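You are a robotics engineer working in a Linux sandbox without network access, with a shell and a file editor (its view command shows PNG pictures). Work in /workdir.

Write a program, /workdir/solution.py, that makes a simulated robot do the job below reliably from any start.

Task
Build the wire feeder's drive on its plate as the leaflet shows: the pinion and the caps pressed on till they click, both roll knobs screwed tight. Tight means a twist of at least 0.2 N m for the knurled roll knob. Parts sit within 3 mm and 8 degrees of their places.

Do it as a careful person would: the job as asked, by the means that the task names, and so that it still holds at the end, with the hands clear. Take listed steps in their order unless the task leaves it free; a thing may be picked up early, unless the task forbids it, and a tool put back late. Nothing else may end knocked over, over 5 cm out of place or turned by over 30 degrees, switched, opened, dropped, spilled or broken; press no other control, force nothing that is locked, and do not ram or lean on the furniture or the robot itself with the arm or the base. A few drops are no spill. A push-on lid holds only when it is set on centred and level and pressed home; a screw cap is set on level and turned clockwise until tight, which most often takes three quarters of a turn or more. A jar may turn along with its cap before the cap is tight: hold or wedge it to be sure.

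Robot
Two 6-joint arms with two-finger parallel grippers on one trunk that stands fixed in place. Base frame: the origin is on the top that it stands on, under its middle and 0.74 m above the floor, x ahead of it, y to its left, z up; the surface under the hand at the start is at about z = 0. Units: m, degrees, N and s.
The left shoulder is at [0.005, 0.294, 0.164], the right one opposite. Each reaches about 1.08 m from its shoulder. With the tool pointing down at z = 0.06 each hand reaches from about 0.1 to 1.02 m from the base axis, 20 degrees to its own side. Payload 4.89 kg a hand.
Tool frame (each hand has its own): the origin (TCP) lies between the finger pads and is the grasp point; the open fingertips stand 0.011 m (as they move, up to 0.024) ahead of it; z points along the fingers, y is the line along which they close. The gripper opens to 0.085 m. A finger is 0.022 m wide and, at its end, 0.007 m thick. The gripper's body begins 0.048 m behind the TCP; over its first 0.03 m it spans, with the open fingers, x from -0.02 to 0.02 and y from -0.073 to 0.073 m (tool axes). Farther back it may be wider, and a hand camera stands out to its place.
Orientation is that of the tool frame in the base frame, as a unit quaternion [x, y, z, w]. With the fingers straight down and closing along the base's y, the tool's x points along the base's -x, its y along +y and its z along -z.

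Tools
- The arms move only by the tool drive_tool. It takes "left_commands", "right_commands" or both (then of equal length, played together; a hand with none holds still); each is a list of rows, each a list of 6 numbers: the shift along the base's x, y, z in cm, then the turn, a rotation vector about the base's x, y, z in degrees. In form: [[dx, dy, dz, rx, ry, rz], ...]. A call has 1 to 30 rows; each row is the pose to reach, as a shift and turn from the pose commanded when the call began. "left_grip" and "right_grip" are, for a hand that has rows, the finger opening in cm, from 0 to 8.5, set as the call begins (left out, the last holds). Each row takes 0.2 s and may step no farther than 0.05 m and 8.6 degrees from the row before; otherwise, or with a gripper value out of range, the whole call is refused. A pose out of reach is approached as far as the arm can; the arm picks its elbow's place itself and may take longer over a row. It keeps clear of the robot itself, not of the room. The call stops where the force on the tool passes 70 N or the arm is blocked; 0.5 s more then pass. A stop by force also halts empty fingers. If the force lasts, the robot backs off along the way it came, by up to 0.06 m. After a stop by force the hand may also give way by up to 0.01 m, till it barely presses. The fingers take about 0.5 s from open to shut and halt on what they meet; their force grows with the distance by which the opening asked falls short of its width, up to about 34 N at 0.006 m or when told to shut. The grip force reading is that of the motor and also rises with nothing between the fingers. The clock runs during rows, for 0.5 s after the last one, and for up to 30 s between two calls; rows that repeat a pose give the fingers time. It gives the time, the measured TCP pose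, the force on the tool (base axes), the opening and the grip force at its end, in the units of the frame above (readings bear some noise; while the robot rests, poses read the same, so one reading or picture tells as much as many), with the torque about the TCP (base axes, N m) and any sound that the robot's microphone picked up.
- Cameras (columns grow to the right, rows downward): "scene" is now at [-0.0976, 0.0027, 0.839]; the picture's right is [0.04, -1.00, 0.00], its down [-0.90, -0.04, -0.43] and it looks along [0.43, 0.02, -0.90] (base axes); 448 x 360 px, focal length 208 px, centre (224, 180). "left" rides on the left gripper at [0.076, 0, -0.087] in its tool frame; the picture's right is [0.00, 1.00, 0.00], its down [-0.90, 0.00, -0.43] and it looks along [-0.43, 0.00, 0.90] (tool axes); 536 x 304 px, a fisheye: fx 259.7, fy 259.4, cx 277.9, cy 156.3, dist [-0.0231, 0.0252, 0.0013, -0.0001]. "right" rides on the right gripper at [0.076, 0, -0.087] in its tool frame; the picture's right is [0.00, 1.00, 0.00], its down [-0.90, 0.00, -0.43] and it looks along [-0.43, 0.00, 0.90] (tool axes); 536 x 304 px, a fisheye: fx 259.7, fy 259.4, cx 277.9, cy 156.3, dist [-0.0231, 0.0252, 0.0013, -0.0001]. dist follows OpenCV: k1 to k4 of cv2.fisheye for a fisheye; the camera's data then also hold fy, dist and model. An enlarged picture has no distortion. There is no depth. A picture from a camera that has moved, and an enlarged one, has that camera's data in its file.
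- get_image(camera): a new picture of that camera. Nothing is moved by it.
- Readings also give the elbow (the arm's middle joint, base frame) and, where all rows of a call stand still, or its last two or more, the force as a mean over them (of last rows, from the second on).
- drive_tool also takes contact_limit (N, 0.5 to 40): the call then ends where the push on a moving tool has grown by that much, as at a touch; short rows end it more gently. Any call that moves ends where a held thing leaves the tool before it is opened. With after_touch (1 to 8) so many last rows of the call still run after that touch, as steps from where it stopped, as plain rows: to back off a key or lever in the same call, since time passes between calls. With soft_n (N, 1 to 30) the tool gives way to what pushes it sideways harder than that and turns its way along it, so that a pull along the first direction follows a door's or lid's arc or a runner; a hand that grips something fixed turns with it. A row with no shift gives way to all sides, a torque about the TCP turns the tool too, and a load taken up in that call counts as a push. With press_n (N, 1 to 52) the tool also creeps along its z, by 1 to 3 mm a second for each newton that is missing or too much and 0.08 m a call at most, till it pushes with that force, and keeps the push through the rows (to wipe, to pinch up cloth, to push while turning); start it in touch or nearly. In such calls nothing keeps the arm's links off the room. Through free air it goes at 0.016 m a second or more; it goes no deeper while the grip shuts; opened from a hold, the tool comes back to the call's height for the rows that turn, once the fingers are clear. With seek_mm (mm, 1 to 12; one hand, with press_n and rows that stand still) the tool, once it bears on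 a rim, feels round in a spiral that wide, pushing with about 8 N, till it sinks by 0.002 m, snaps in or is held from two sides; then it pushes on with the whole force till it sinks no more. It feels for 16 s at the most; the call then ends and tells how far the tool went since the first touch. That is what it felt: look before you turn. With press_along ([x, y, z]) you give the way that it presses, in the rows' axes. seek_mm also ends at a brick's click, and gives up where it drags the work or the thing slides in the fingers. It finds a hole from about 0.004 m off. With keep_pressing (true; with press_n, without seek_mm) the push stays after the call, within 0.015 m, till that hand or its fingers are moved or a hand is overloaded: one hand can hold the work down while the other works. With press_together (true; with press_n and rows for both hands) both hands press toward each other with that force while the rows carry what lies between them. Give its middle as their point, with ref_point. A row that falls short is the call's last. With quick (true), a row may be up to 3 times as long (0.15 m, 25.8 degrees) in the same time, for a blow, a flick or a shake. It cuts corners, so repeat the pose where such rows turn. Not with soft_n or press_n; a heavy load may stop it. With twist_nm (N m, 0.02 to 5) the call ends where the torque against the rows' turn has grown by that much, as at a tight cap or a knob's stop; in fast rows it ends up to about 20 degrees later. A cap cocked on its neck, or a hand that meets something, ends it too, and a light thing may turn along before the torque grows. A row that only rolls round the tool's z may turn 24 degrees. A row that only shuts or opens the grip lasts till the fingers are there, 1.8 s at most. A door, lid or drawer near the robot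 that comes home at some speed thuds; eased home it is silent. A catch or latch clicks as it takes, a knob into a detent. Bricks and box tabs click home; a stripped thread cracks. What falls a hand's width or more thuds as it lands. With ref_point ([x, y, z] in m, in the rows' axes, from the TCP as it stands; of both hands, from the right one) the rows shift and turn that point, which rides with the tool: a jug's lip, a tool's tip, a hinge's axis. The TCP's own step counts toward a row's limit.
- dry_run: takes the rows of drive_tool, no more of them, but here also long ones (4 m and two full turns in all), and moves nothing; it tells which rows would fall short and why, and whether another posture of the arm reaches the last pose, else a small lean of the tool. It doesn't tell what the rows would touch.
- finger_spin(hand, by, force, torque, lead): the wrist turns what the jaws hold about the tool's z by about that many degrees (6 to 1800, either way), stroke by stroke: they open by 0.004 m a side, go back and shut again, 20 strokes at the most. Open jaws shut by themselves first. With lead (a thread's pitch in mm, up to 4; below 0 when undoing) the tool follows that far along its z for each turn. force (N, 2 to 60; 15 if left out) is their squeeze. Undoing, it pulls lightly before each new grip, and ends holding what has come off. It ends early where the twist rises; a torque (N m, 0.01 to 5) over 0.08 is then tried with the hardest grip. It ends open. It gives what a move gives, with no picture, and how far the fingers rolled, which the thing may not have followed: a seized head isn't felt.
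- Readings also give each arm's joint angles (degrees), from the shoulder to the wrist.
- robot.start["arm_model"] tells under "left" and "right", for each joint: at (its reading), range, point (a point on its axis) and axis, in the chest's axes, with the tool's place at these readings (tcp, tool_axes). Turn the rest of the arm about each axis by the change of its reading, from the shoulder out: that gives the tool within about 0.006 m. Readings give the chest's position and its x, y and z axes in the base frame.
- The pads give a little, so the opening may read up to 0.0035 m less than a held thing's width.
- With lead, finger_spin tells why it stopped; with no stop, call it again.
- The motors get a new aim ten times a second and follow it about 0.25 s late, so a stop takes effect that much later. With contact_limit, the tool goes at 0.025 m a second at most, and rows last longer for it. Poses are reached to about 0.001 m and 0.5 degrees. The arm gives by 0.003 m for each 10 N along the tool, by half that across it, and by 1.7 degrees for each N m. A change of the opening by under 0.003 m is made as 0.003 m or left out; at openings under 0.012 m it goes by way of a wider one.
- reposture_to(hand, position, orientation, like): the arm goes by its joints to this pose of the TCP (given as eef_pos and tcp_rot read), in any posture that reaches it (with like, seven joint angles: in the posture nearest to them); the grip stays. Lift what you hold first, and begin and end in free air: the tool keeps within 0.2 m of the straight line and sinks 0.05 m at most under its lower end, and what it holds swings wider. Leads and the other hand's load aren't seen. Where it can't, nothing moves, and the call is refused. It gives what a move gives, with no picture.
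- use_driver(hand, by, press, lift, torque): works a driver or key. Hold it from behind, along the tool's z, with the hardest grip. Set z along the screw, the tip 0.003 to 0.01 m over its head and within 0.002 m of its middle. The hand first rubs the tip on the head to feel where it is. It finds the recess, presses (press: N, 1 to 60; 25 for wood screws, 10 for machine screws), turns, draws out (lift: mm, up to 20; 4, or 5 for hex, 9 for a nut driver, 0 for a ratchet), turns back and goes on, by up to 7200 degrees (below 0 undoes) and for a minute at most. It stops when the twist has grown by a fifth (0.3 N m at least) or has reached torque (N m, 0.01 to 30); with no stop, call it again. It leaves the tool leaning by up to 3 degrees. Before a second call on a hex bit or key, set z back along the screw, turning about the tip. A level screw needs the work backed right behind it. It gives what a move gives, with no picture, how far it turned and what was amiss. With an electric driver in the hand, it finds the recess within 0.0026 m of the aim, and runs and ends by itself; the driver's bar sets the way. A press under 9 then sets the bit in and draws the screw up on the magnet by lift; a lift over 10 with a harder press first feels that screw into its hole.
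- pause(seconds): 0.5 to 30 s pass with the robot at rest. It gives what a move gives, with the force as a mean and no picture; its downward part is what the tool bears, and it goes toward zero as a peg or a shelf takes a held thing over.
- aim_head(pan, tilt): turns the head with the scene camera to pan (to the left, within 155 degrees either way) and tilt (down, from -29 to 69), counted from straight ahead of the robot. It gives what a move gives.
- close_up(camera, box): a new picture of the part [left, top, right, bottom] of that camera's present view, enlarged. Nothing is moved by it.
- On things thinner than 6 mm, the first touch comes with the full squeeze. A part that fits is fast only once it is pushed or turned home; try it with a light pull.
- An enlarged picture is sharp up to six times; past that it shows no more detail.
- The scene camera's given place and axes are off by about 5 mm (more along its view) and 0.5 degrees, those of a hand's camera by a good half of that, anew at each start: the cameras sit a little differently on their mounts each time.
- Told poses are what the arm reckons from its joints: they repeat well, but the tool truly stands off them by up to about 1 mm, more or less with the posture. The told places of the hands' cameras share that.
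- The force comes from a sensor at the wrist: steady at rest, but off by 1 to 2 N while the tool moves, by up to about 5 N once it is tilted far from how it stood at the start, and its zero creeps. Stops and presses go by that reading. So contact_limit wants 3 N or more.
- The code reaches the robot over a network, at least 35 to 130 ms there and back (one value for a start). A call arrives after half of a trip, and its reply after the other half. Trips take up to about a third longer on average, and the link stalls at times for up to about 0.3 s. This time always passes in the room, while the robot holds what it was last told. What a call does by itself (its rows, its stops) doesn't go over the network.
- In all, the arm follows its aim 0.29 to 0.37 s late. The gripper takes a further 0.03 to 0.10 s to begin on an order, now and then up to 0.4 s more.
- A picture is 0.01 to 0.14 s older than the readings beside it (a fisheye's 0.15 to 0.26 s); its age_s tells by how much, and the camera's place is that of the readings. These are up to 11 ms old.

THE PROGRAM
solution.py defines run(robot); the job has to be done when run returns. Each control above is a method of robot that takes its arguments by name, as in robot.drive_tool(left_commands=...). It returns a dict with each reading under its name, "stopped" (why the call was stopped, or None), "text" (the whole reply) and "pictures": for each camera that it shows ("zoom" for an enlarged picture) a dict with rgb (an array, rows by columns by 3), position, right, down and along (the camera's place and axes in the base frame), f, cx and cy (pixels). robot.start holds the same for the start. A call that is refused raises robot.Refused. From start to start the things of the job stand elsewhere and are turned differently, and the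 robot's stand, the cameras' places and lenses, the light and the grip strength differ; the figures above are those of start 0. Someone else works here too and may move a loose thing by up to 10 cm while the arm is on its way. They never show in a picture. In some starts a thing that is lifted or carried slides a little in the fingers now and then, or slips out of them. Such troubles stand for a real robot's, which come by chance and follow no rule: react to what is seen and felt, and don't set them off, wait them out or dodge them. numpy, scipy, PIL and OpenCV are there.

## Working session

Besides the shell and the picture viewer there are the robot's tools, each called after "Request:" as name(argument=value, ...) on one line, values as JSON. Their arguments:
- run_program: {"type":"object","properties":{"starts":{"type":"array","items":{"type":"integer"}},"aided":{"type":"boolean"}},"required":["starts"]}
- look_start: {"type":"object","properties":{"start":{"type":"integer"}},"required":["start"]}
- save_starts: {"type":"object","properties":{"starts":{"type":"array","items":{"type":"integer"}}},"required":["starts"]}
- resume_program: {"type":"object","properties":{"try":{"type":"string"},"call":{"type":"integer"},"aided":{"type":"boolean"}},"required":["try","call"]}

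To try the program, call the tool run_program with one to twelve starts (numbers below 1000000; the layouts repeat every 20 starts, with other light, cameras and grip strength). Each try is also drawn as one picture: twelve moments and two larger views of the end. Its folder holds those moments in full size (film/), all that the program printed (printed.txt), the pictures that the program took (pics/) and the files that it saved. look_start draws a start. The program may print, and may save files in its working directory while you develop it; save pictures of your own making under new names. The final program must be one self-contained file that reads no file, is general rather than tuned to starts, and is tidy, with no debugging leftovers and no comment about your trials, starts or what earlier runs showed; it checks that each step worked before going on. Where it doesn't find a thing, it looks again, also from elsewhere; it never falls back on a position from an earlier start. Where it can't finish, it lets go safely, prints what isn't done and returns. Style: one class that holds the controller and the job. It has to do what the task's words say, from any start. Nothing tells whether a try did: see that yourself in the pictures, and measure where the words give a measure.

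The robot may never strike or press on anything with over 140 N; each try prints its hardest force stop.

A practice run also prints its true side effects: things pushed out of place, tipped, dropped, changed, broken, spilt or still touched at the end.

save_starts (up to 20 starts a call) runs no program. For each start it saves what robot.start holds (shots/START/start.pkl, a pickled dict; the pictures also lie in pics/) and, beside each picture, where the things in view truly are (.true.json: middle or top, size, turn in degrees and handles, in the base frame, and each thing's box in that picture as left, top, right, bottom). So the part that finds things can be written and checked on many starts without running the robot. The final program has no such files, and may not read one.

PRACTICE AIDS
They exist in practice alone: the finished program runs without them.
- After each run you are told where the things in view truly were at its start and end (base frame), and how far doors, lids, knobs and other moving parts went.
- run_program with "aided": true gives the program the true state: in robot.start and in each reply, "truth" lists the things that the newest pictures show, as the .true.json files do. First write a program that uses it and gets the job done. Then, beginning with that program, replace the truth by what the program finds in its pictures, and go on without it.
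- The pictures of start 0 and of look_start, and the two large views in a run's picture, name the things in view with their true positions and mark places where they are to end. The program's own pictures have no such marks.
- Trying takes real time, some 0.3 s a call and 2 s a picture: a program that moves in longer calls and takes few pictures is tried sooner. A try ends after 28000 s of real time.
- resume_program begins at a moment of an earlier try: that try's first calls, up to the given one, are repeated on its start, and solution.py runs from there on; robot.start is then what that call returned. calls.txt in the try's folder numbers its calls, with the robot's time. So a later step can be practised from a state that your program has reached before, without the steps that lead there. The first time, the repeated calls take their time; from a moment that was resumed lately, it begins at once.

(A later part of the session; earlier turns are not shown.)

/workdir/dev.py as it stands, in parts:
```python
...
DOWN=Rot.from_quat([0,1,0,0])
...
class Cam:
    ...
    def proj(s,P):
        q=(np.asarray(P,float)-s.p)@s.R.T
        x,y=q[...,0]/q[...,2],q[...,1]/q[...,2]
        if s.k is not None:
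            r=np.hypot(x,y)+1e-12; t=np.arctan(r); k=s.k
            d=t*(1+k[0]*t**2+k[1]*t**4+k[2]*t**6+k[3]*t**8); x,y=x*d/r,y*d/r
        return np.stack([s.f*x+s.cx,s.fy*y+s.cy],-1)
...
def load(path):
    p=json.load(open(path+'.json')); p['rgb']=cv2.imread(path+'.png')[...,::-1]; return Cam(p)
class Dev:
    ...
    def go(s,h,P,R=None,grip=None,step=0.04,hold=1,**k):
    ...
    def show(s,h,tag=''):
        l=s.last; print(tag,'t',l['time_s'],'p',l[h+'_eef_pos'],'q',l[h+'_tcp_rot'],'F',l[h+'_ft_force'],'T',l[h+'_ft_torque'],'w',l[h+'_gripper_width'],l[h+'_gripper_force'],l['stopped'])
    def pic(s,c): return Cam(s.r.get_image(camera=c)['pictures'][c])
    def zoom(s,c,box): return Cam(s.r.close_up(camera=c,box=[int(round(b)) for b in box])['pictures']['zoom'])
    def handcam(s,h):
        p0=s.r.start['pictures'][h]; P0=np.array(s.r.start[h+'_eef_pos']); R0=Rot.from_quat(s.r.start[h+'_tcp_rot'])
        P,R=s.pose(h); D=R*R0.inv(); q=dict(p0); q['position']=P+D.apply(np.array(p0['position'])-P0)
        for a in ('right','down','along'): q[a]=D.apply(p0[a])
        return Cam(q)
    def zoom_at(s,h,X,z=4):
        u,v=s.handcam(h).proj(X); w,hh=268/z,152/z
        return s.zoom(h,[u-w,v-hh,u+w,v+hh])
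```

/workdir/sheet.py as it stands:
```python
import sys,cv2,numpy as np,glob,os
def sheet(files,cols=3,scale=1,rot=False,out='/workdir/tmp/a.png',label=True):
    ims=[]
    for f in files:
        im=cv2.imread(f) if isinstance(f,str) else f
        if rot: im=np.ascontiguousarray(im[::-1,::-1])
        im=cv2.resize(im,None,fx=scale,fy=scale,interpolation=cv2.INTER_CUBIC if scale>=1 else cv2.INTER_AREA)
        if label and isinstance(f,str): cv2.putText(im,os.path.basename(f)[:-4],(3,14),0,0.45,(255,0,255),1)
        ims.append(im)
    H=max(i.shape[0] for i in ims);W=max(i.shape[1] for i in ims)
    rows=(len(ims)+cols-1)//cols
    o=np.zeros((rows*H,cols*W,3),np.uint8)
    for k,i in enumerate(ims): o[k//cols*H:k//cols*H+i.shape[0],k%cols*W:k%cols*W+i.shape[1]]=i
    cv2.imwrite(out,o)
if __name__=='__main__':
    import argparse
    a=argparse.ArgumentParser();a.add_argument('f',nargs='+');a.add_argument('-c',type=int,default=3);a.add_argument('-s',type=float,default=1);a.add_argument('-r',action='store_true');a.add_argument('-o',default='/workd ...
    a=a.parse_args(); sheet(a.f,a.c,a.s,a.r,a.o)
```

View /workdir/tmp/a.png

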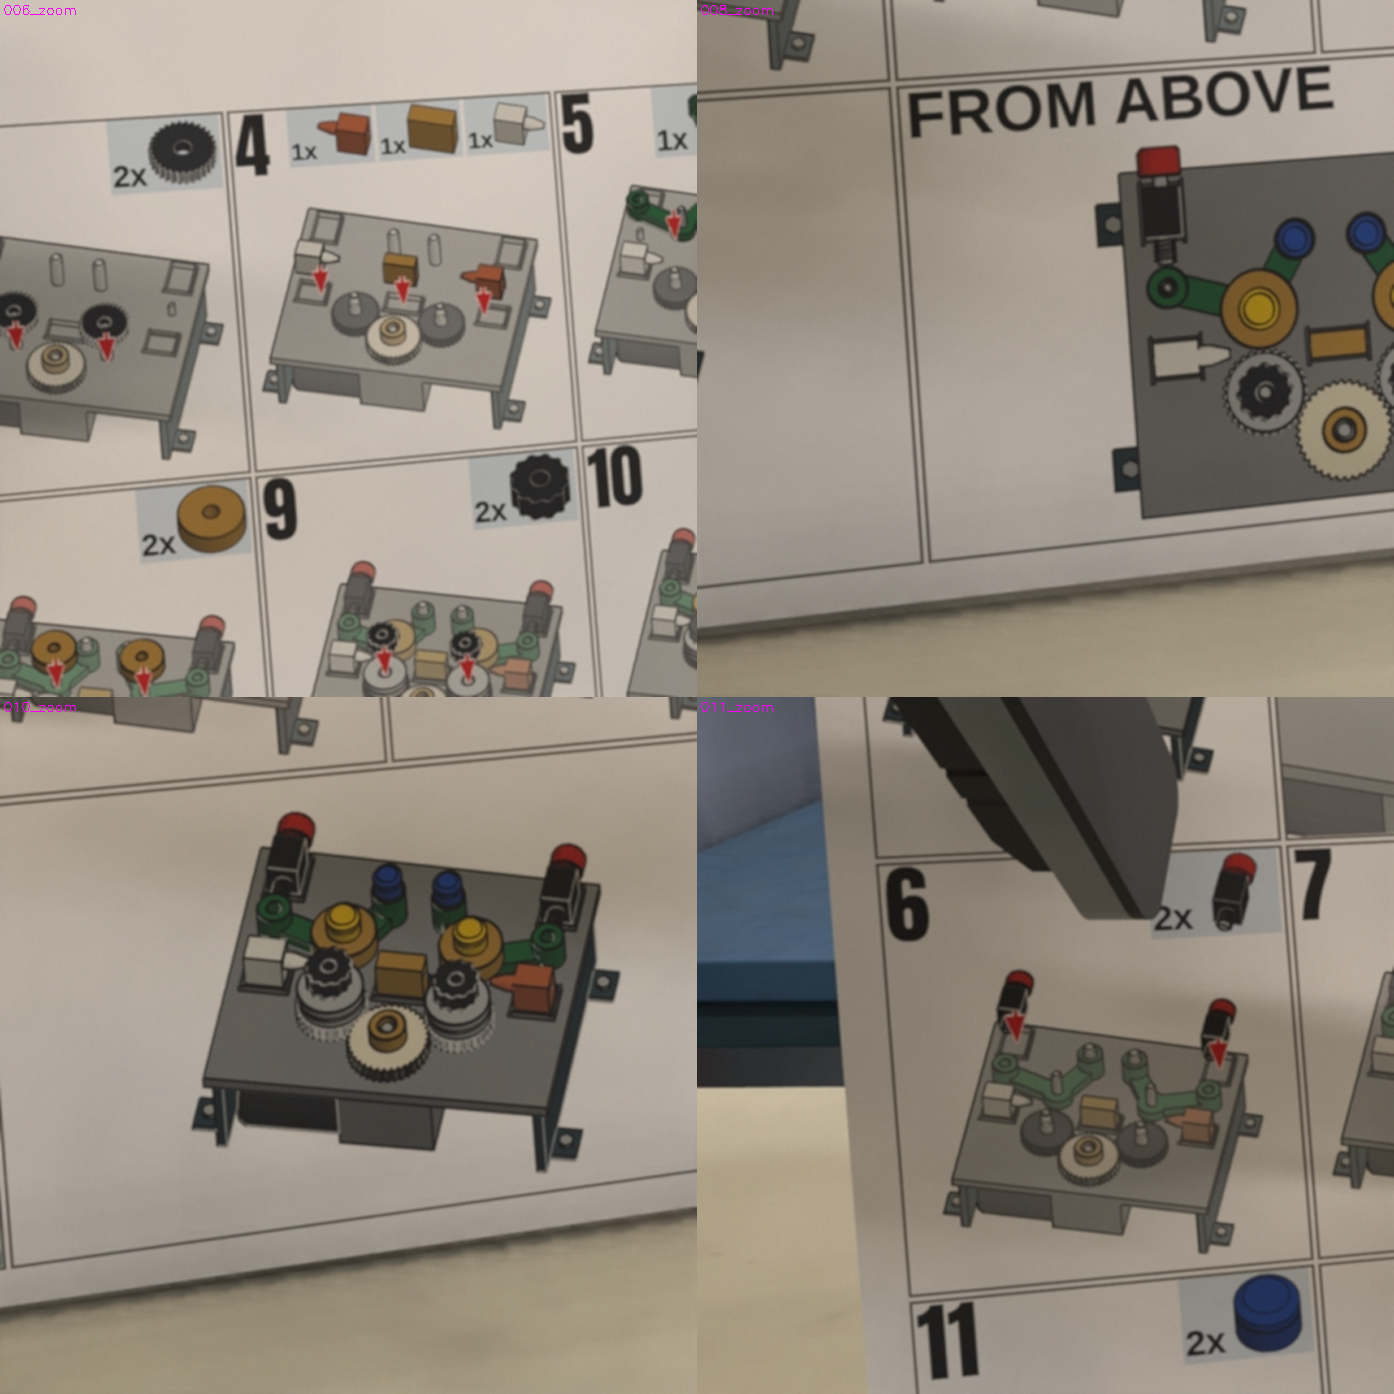

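```bash
cd /workdir; python3 - <<'E'
s=open('dev.py').read()
s=s.replace("""u,v=s.handcam(h).proj(X); w,hh=268/z,152/z
        return s.zoom(h,[u-w,v-hh,u+w,v+hh])""","""u,v=s.handcam(h).proj(X); w=min(268/z,151)
        u=np.clip(u,w,536-w); v=np.clip(v,w,304-w)
        return s.zoom(h,[u-w,v-w,u+w,v+w])""")
s+='''
    def aim(s,h,X,yaw=0,dist=0.15,tilt=0):
        """hand camera looks straight at X"""
        R=Rot.from_euler('z',yaw,degrees=True)*Rot.from_euler('y',-tilt,degrees=True)*DOWN
        cam=np.array(X)-R.apply([-0.43,0,0.903])*dist
        return s.go(h,cam-R.apply([0.076,0,-0.087]),R)
'''
open('dev.py','w').write(s)
E
cat > solution.py <<'E'
import sys; sys.path.insert(0,'/workdir')
from dev import *
def run(robot):
    d=Dev(robot)
    d.go('right',[0.5,-0.45,0.36])
    d.go('left',[0.42,0.3,0.40])
    C=np.array([0.32,-0.003,0.066])
    for yaw,tilt in ((0,-25),(0,20),(-70,10),(70,10)):
        d.aim('left',C,yaw,0.23 if tilt<0 else 0.2,tilt); d.show('left')
        d.pic('left')
        for dx in (-0.035,0.04):
            for dy in (-0.055,0.055):
                d.zoom_at('left',C+[dx,dy,0],3.5)
    d.go('left',[0.33,0.1,0.25],DOWN)
    T={}
    for t in robot.start['truth']:
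        if t['centre'][1]>0: T[t['name']]=t
    for n,t in T.items():
        for yaw,tilt in ((-20,-10),(-60,25)):
            d.aim('left',t['centre'],yaw,0.2 if tilt<0 else 0.19,tilt); d.show('left',n)
            d.zoom_at('left',t['centre'],6)
E
```

```text
(no output)
```

Request:
run_program(starts=[5], aided=true)

```text
start 5: the program ran to its end; ended at 56 s after 63 calls; force stops 0; side effects: none; picture: runs/007_start5/film.png
truly, at the start (base frame, m): centre wire guide middle [0.168, -0.114, 0.014], turned -102.0 degrees; inlet wire guide middle [0.265, 0.26, 0.013], turned -52.0 degrees; outlet wire guide middle [0.154, -0.169, 0.013], turned -94.0 degrees; roll gear middle [0.328, 0.146, 0.005], turned -97.0 degrees; grooved feed roll middle [0.325, 0.238, 0.007], turned -102.0 degrees; plain pressure roll middle [0.348, 0.329, 0.007], turned -70.0 degrees; left pressure arm middle [0.411, 0.223, 0.017], turned -103.0 degrees; spring tensioner middle [0.378, 0.382, 0.012], turned -86.0 degrees; roll gear middle [0.208, -0.051, 0.005], turned -81.0 degrees; grooved feed roll middle [0.343, -0.232, 0.007], turned -86.0 degrees; plain pressure roll middle [0.362, -0.312, 0.007], turned -80.0 degrees; right pressure arm middle [0.413, -0.194, 0.017], turned -94.0 degrees; spring tensioner middle [0.475, -0.417, 0.012], turned -91.0 degrees; motor pinion middle [0.149, 0.15, 0.011], turned -69.0 degrees; knurled roll knob middle [0.17, 0.283, 0.009], turned -118.0 degrees; axle cap middle [0.482, 0.327, 0.007], turned -104.0 degrees
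truly, at the end (base frame, m): centre wire guide middle [0.168, -0.114, 0.014], turned -102.0 degrees; inlet wire guide middle [0.265, 0.26, 0.013], turned -52.0 degrees; outlet wire guide middle [0.154, -0.169, 0.013], turned -94.0 degrees; roll gear middle [0.328, 0.146, 0.005], turned -97.0 degrees; grooved feed roll middle [0.325, 0.238, 0.007], turned -102.0 degrees; plain pressure roll middle [0.348, 0.329, 0.007], turned -70.0 degrees; left pressure arm middle [0.411, 0.223, 0.017], turned -103.0 degrees; spring tensioner middle [0.378, 0.382, 0.012], turned -86.0 degrees; roll gear middle [0.208, -0.051, 0.005], turned -81.0 degrees; grooved feed roll middle [0.343, -0.232, 0.007], turned -86.0 degrees; plain pressure roll middle [0.362, -0.312, 0.007], turned -80.0 degrees; right pressure arm middle [0.413, -0.194, 0.017], turned -94.0 degrees; spring tensioner middle [0.475, -0.417, 0.012], turned -91.0 degrees; motor pinion middle [0.149, 0.15, 0.011], turned -69.0 degrees; knurled roll knob middle [0.17, 0.283, 0.009], turned -118.0 degrees; axle cap middle [0.482, 0.327, 0.007], turned -104.0 degrees
2.6 p [0.2707, 0.2574, 0.1069] q [0.174, 0.981, 0.016, -0.083] F [-0.7, -0.6, -0.1] T [0.13, -0.11, -0.01] w 0.0853 0.0 None
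inlet wire guide t 24.6 p [0.2534, 0.2826, 0.0934] q [0.392, 0.912, -0.067, 0.099] F [-0.1, -0.7, 0.5] T [0.11, -0.01, 0.03] w 0.0853 0.1 None
roll gear t 26.5 p [0.334, 0.1435, 0.0986] q [0.173, 0.981, 0.014, -0.087] F [-0.4, -0.2, -0.3] T [0.06, -0.05, 0.0] w 0.0853 0.0 None
roll gear t 28.9 p [0.3077, 0.1818, 0.0797] q [0.488, 0.845, -0.109, 0.19] F [0.6, -0.6, 0.4] T [0.07, 0.09, -0.01] w 0.0853 0.1 None
grooved feed roll t 31.3 p [0.3306, 0.2357, 0.1005] q [0.173, 0.981, 0.015, -0.088] F [-0.7, -1.4, 0.0] T [0.22, -0.11, -0.02] w 0.0853 0.0 None
grooved feed roll t 33.4 p [0.3082, 0.2689, 0.0838] q [0.452, 0.874, -0.093, 0.153] F [0.2, -0.6, 0.5] T [0.1, 0.04, 0.02] w 0.0853 0.1 None
plain pressure roll t 35.6 p [0.3542, 0.3264, 0.1011] q [0.17, 0.981, 0.015, -0.086] F [0.1, -0.5, -0.4] T [0.1, 0.0, 0.01] w 0.0853 0.0 None
plain pressure roll t 38.0 p [0.3277, 0.3641, 0.0809] q [0.49, 0.844, -0.109, 0.189] F [0.5, -0.7, 0.0] T [0.07, 0.06, -0.01] w 0.0853 0.1 None
left pressure arm t 40.3 p [0.4166, 0.2207, 0.1107] q [0.172, 0.981, 0.017, -0.086] F [-1.4, -0.2, -0.1] T [0.06, -0.18, -0.01] w 0.0853 0.0 None
left pressure arm t 42.7 p [0.3912, 0.2587, 0.0922] q [0.489, 0.845, -0.108, 0.189] F [0.8, -0.3, 0.1] T [0.03, 0.1, -0.02] w 0.0853 0.1 None
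spring tensioner t 45.1 p [0.3839, 0.3802, 0.1056] q [0.174, 0.981, 0.015, -0.089] F [-1.2, -0.6, -0.1] T [0.11, -0.18, -0.01] w 0.0853 0.1 None
spring tensioner t 47.4 p [0.3574, 0.4174, 0.0862] q [0.486, 0.846, -0.11, 0.187] F [0.1, -0.9, 0.2] T [0.12, 0.03, 0.02] w 0.0853 0.1 None
motor pinion t 50.2 p [0.1544, 0.1475, 0.1044] q [0.173, 0.981, 0.018, -0.085] F [-0.7, 0.0, -0.4] T [0.04, -0.09, 0.01] w 0.0853 0.2 None
motor pinion t 52.0 p [0.1386, 0.1718, 0.0926] q [0.386, 0.916, -0.064, 0.091] F [0.5, -0.6, -0.3] T [0.1, 0.06, 0.01] w 0.0853 0.0 None
knurled roll knob t 52.9 p [0.1396, 0.177, 0.0928] q [0.377, 0.92, -0.063, 0.082] F [0.3, -0.6, -0.3] T [0.07, 0.03, 0.0] w 0.0853 0.0 None
knurled roll knob t 53.9 p [0.1396, 0.177, 0.0928] q [0.377, 0.92, -0.063, 0.082] F [0.5, -0.9, -0.3] T [0.12, 0.05, 0.0] w 0.0853 0.1 None
axle cap t 54.9 p [0.1396, 0.177, 0.0928] q [0.377, 0.92, -0.063, 0.082] F [0.5, -0.9, -0.2] T [0.12, 0.06, 0.0] w 0.0853 0.0 None
axle cap t 55.8 p [0.1396, 0.177, 0.0928] q [0.377, 0.92, -0.063, 0.082] F [0.5, -0.9, -0.3] T [0.11, 0.05, 0.0] w 0.0853 0.0 None
```

```bash
cd /workdir; P=runs/007_start5/pics; ls $P/*.png | xargs -n1 basename | tr '\n' ' '; head -8 runs/007_start5/printed.txt; python3 sheet.py -r -c 4 -s 0.9 $(ls $P/*zoom.png | head -16)
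```

```text
000_left.png 000_right.png 000_scene.png 005_left.png 006_zoom.png 007_zoom.png 008_zoom.png 009_zoom.png 011_left.png 012_zoom.png 013_zoom.png 014_zoom.png 015_zoom.png 018_left.png 019_zoom.png 020_zoom.png 021_zoom.png 022_zoom.png 024_left.png 025_zoom.png 026_zoom.png 027_zoom.png 028_zoom.png 032_zoom.png 035_zoom.png 037_zoom.png 039_zoom.png 042_zoom.png 044_zoom.png 046_zoom.png 049_zoom.png 051_zoom.png 053_zoom.png 056_zoom.png 058_zoom.png 061_zoom.png 063_zoom.png 065_zoom.png 067_zoom.png 069_zoom.png 072_zoom.png  t 7.3 p [0.3498, -0.0029, 0.1853] q [0.001, 0.976, 0.0, -0.218] F [-1.6, -1.4, 0.5] T [0.24, -0.22, -0.04] w 0.0853 0.0 None
 t 9.7 p [0.2789, -0.0034, 0.1507] q [0.001, 0.985, 0.0, 0.175] F [0.8, -0.3, 0.0] T [0.02, 0.11, 0.01] w 0.0853 0.1 None
 t 12.7 p [0.3115, 0.0215, 0.1564] q [0.571, 0.816, -0.053, 0.073] F [-0.4, -0.8, 0.0] T [0.11, -0.05, 0.02] w 0.0853 0.0 None
 t 17.5 p [0.3109, -0.0271, 0.1564] q [-0.574, 0.815, 0.048, 0.068] F [-0.1, 0.3, 0.2] T [-0.04, -0.02, 0.01] w 0.0853 0.1 None
inlet wire guide t 22.6 p [0.2707, 0.2574, 0.1069] q [0.174, 0.981, 0.016, -0.083] F [-0.7, -0.6, -0.1] T [0.13, -0.11, -0.01] w 0.0853 0.0 None
inlet wire guide t 24.6 p [0.2534, 0.2826, 0.0934] q [0.392, 0.912, -0.067, 0.099] F [-0.1, -0.7, 0.5] T [0.11, -0.01, 0.03] w 0.0853 0.1 None
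roll gear t 26.5 p [0.334, 0.1435, 0.0986] q [0.173, 0.981, 0.014, -0.087] F [-0.4, -0.2, -0.3] T [0.06, -0.05, 0.0] w 0.0853 0.0 None
roll gear t 28.9 p [0.3077, 0.1818, 0.0797] q [0.488, 0.845, -0.109, 0.19] F [0.6, -0.6, 0.4] T [0.07, 0.09, -0.01] w 0.0853 0.1 None
```

View /workdir/tmp/a.png

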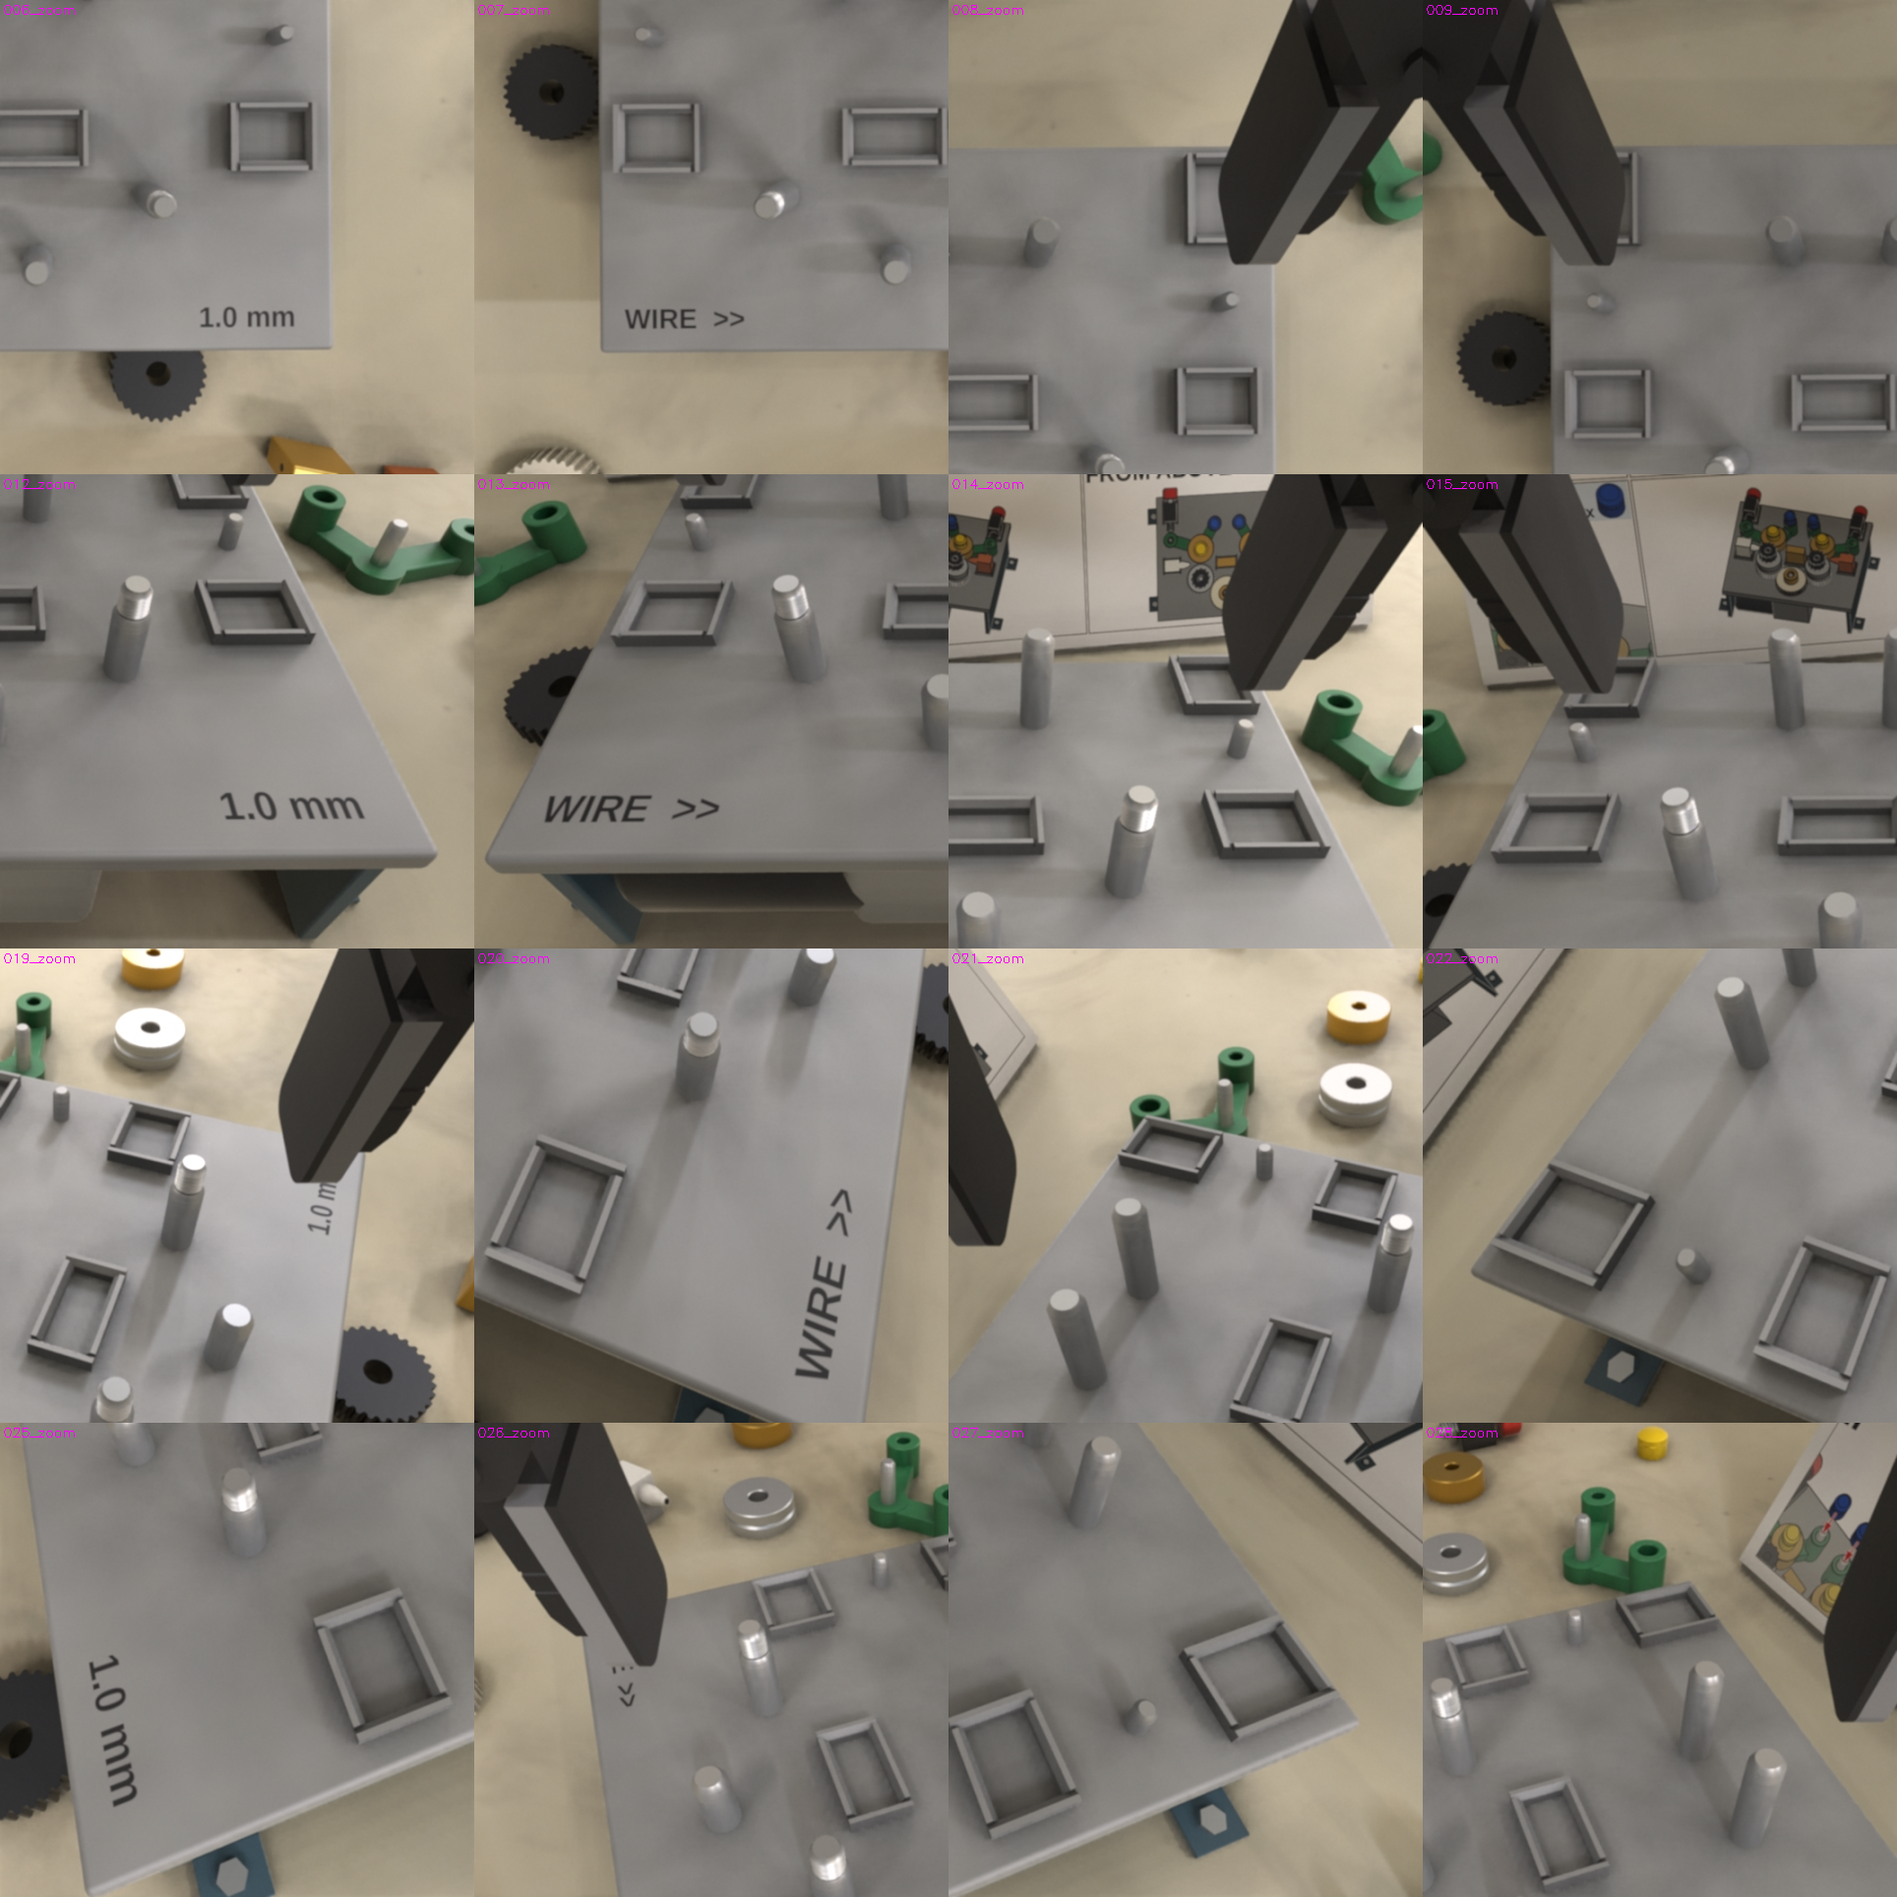

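```bash
cd /workdir; P=runs/007_start5/pics; python3 sheet.py -r -c 4 -s 0.8 $(ls $P/*zoom.png | tail -18 | head -16)
```

```text
(no output)
```

View /workdir/tmp/a.png

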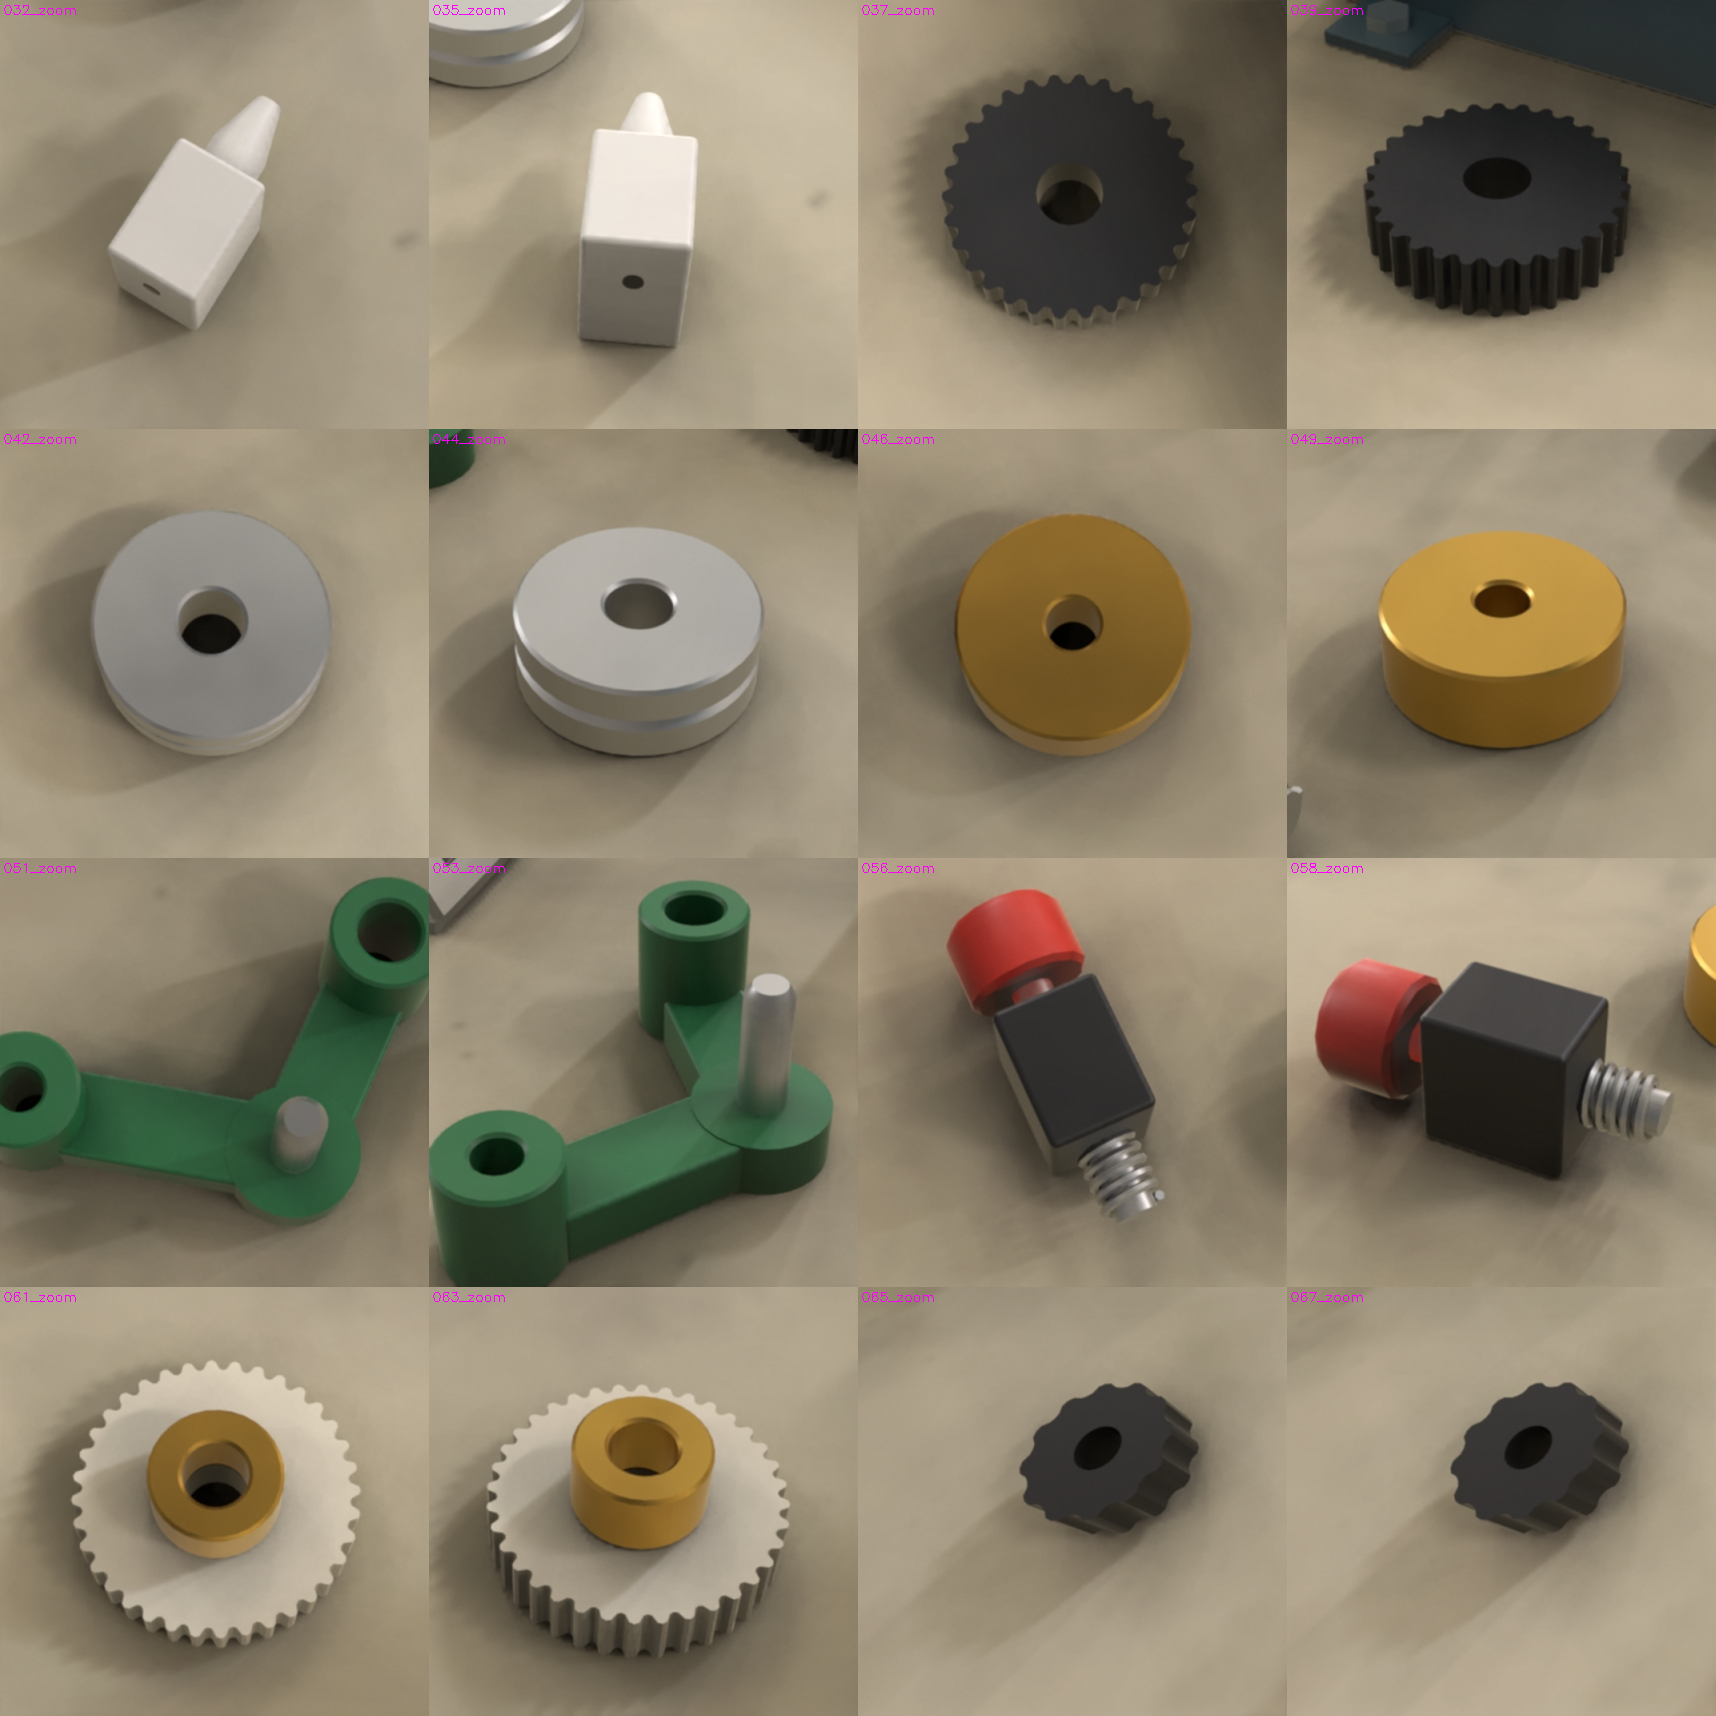

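```bash
cd /workdir; cat >> dev.py <<'E'
def ortho(c,ctr,z,W,H,res):
    """top view: up = +x, left = +y"""
    v,u=np.mgrid[0:H,0:W]
    P=np.stack([ctr[0]-(v-H/2)*res,ctr[1]-(u-W/2)*res,np.full(u.shape,z)],-1)
    uv=(c.proj(P)-0.5).astype(np.float32)
    return cv2.remap(np.ascontiguousarray(c.rgb),uv[...,0],uv[...,1],cv2.INTER_CUBIC)
E
python3 - <<'E'
from dev import *
P='runs/007_start5/pics/'
out=np.zeros((1000,1200,3),np.uint8)
for n in (8,9,6,7):
    o=ortho(load(P+f'{n:03d}_zoom'),(0.32,-0.003),0.066,1200,1000,0.0002)
    m=cv2.erode((o.sum(2)>0).astype(np.uint8),np.ones((5,5)))>0; out[m]=o[m]
out=np.clip((out.astype(float)-30)*1.7,0,255).astype(np.uint8)
for k in range(0,1200,50): cv2.line(out,(k,0),(k,8),(255,0,0),1); cv2.putText(out,str((k-600)//5),(k-10,22),0,0.4,(255,0,0),1)
for k in range(0,1000,50): cv2.line(out,(0,k),(8,k),(255,0,0),1); cv2.putText(out,str(-(k-500)//5),(10,k+4),0,0.4,(255,0,0),1)
cv2.imwrite('tmp/a.png',out[...,::-1])
E
```

```text
(no output)
```

View /workdir/tmp/a.png

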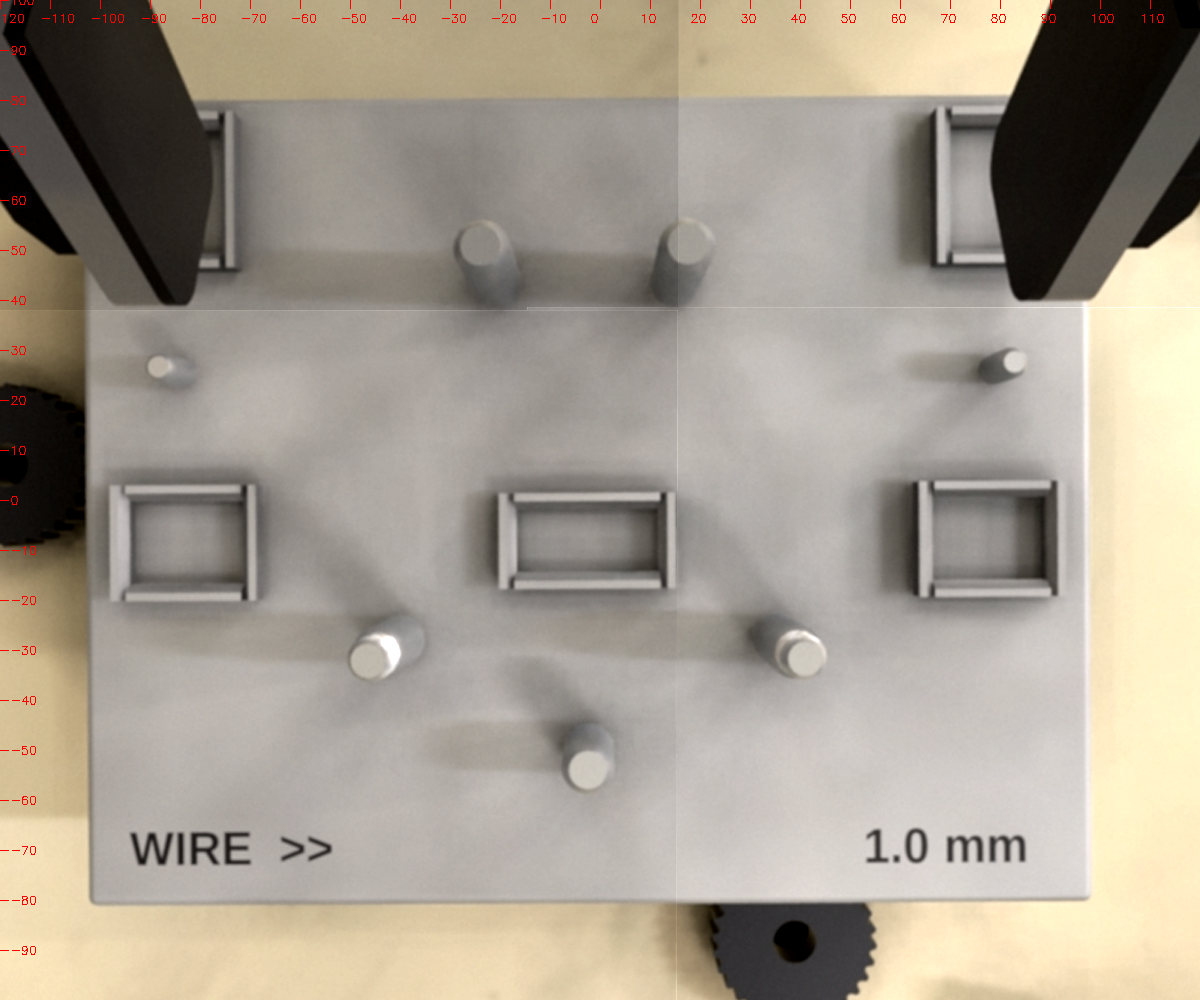

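```bash
cd /workdir; python3 - <<'E'
import json,pickle,numpy as np,cv2
from collections import defaultdict
D=defaultdict(list)
for s in range(20):
    T=json.load(open(f'shots/{s}/pics/000_scene.true.json'))['things']
    for t in T: D[t['name']].append(t['centre'][:2]+[t['yaw']]+t['size'])
    d=pickle.load(open(f'shots/{s}/start.pkl','rb'))
    print(s,d['left_eef_pos'],d['right_eef_pos'],d['head pan, tilt'],d['chest position'],d['arm_model']['left']['point'][0],d['arm_model']['right']['point'][0],d['pictures']['scene']['f'],d['pictures']['left']['f'],d['pictures']['left']['cx'],d['pictures']['left']['cy'],'z',T[0]['foot_top_z'])
for n,v in D.items():
    v=np.array(v); 
    dl=np.hypot(v[:,0]-0.06,np.abs(v[:,1])-0.42)
    print(n,len(v),v[:,:3].min(0),v[:,:3].max(0),'size',v[:,3:].min(0),v[:,3:].max(0),'min d base',dl.min().round(3),'min r',np.hypot(v[:,0],v[:,1]).min().round(3))
ims=[cv2.resize(cv2.imread(f'shots/{i}/pics/000_scene.png')[70:280,70:380],None,fx=1.5,fy=1.5,interpolation=cv2.INTER_CUBIC) for i in range(6,20)]
from sheet import sheet
sheet(ims,4)
E
```

```text
0 [0.4648, 0.0964, 0.3574] [0.5267, -0.3464, 0.3645] [2.5, 64.8] [-0.0002, -0.0, 0.164] [0.06, 0.42, 0.0] [0.06, -0.42, 0.0] 208.1 259.7 277.9 156.3 z [0.0, 0.027]
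1 [0.5103, 0.2338, 0.3778] [0.5863, -0.3476, 0.3403] [3.9, 60.3] [-0.0002, -0.0001, 0.1641] [0.06, 0.42, 0.0] [0.06, -0.42, 0.0] 168.4 259.7 277.9 156.3 z [0.0, 0.027]
2 [0.5594, 0.0424, 0.3195] [0.479, -0.5248, 0.3825] [-16.5, 64.2] [-0.0002, 0.0001, 0.164] [0.06, 0.42, 0.0] [0.06, -0.42, 0.0] 178.1 259.7 277.9 156.3 z [0.0, 0.027]
3 [0.6187, 0.2337, 0.2808] [0.5028, -0.2493, 0.3658] [-2.1, 64.2] [-0.0002, 0.0, 0.1639] [0.06, 0.42, 0.0] [0.06, -0.42, 0.0] 211.8 259.7 277.9 156.3 z [0.0, 0.027]
4 [0.555, 0.2167, 0.3068] [0.4937, -0.267, 0.3797] [-5.0, 64.3] [0.0, 0.0001, 0.164] [0.06, 0.42, 0.0] [0.06, -0.42, 0.0] 174.5 259.7 277.9 156.3 z [0.0, 0.027]
5 [0.6528, 0.3323, 0.3095] [0.5905, -0.2437, 0.3474] [1.9, 63.3] [-0.0002, -0.0, 0.1639] [0.06, 0.42, 0.0] [0.06, -0.42, 0.0] 223.7 259.7 277.9 156.3 z [0.0, 0.027]
6 [0.6124, 0.2395, 0.3013] [0.4988, -0.2572, 0.3583] [8.8, 65.0] [-0.0, -0.0001, 0.164] [0.06, 0.42, 0.0] [0.06, -0.42, 0.0] 167.7 259.7 277.9 156.3 z [0.0, 0.027]
7 [0.5427, 0.1415, 0.3649] [0.5541, -0.2752, 0.3594] [5.1, 64.5] [0.0001, 0.0002, 0.1639] [0.06, 0.42, 0.0] [0.06, -0.42, 0.0] 228.9 259.7 277.9 156.3 z [0.0, 0.027]
8 [0.6167, 0.2291, 0.3089] [0.631, -0.3252, 0.3108] [-8.3, 64.2] [0.0001, 0.0001, 0.1641] [0.06, 0.42, 0.0] [0.06, -0.42, 0.0] 174.7 259.7 277.9 156.3 z [0.0, 0.026]
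9 [0.4994, 0.2555, 0.3832] [0.5708, -0.2374, 0.3083] [-4.4, 68.8] [-0.0, 0.0001, 0.164] [0.06, 0.42, 0.0] [0.06, -0.42, 0.0] 228.1 259.7 277.9 156.3 z [0.0, 0.027]
10 [0.5132, 0.2266, 0.3615] [0.5164, -0.2179, 0.3235] [6.7, 63.4] [0.0001, -0.0001, 0.1638] [0.06, 0.42, 0.0] [0.06, -0.42, 0.0] 170.9 259.7 277.9 156.3 z [0.0, 0.027]
11 [0.5441, 0.1372, 0.2825] [0.5217, -0.2065, 0.2854] [1.7, 62.7] [0.0001, 0.0001, 0.164] [0.06, 0.42, 0.0] [0.06, -0.42, 0.0] 225.0 259.7 277.9 156.3 z [0.0, 0.027]
12 [0.5087, 0.2355, 0.3782] [0.5912, -0.3172, 0.3846] [-4.3, 64.6] [-0.0, -0.0001, 0.1641] [0.06, 0.42, 0.0] [0.06, -0.42, 0.0] 197.6 259.7 277.9 156.3 z [0.0, 0.027]
13 [0.5713, 0.1875, 0.2944] [0.5286, -0.2768, 0.3295] [-8.0, 64.8] [0.0, -0.0, 0.1638] [0.06, 0.42, 0.0] [0.06, -0.42, 0.0] 201.5 259.7 277.9 156.3 z [0.0, 0.027]
14 [0.5868, 0.2091, 0.2957] [0.5225, -0.2046, 0.3578] [-0.1, 63.7] [-0.0001, -0.0001, 0.1641] [0.06, 0.42, 0.0] [0.06, -0.42, 0.0] 217.9 259.7 277.9 156.3 z [0.0, 0.027]
15 [0.4944, 0.2649, 0.338] [0.5628, -0.25, 0.3082] [1.9, 63.3] [0.0, 0.0001, 0.1639] [0.06, 0.42, 0.0] [0.06, -0.42, 0.0] 169.5 259.7 277.9 156.3 z [0.0, 0.027]
16 [0.5177, 0.2171, 0.3586] [0.6424, -0.4312, 0.2924] [1.3, 59.9] [0.0001, -0.0001, 0.1641] [0.06, 0.42, 0.0] [0.06, -0.42, 0.0] 183.0 259.7 277.9 156.3 z [0.0, 0.027]
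17 [0.5621, 0.2763, 0.3129] [0.5069, -0.2416, 0.3664] [-6.7, 65.5] [0.0002, 0.0001, 0.164] [0.06, 0.42, 0.0] [0.06, -0.42, 0.0] 222.9 259.7 277.9 156.3 z [0.0, 0.027]
18 [0.5153, 0.2215, 0.3382] [0.5359, -0.1659, 0.2898] [1.7, 64.0] [0.0002, 0.0001, 0.1639] [0.06, 0.42, 0.0] [0.06, -0.42, 0.0] 189.0 259.7 277.9 156.3 z [0.0, 0.027]
19 [0.5157, 0.2202, 0.3644] [0.5055, -0.2432, 0.3073] [4.9, 63.8] [-0.0001, 0.0001, 0.164] [0.06, 0.42, 0.0] [0.06, -0.42, 0.0] 206.3 259.7 277.9 156.3 z [0.0, 0.027]
centre wire guide 19 [   0.136   -0.256 -126.   ] [ 3.37e-01 -3.10e-02 -5.40e+01] size [0.028 0.012 0.027] [0.028 0.012 0.027] min d base 0.246 min r 0.168
inlet wire guide 20 [ 1.44e-01  3.70e-02 -1.20e+02] [  0.342   0.26  -51.   ] size [0.037 0.016 0.026] [0.037 0.016 0.026] min d base 0.206 min r 0.226
outlet wire guide 19 [   0.139   -0.39  -123.   ] [  0.361  -0.13  -52.   ] size [0.037 0.016 0.026] [0.037 0.016 0.026] min d base 0.157 min r 0.19
roll gear 40 [   0.205   -0.263 -124.   ] [  0.474   0.181 -55.   ] size [0.039 0.039 0.01 ] [0.039 0.039 0.01 ] min d base 0.277 min r 0.212
grooved feed roll 40 [   0.312   -0.327 -125.   ] [  0.446   0.276 -53.   ] size [0.039 0.039 0.014] [0.039 0.039 0.014] min d base 0.299 min r 0.381
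plain pressure roll 40 [   0.201   -0.407 -127.   ] [  0.368   0.34  -56.   ] size [0.038 0.038 0.014] [0.038 0.038 0.014] min d base 0.166 min r 0.323
left pressure arm 20 [   0.379    0.128 -113.   ] [  0.49    0.246 -60.   ] size [0.084 0.054 0.033] [0.084 0.054 0.033] min d base 0.399 min r 0.405
spring tensioner 40 [   0.248   -0.507 -127.   ] [  0.499   0.443 -54.   ] size [0.021 0.056 0.024] [0.021 0.056 0.024] min d base 0.189 min r 0.497
right pressure arm 20 [   0.399   -0.315 -127.   ] [  0.467  -0.111 -65.   ] size [0.084 0.054 0.033] [0.084 0.054 0.033] min d base 0.382 min r 0.43
motor pinion 20 [ 1.30e-01  1.80e-02 -1.22e+02] [  0.328   0.16  -59.   ] size [0.046 0.046 0.022] [0.046 0.046 0.022] min d base 0.284 min r 0.157
knurled roll knob 20 [ 1.31e-01  1.17e-01 -1.27e+02] [  0.345   0.341 -52.   ] size [0.027 0.027 0.018] [0.027 0.027 0.018] min d base 0.133 min r 0.207
axle cap 21 [   0.287   -0.313 -112.   ] [  0.548   0.365 -56.   ] size [0.02  0.02  0.014] [0.02  0.02  0.014] min d base 0.237 min r 0.353
pivot cap 1 [  0.221   0.351 -89.   ] [  0.221   0.351 -89.   ] size [0.017 0.017 0.014] [0.017 0.017 0.014] min d base 0.175 min r 0.415
```

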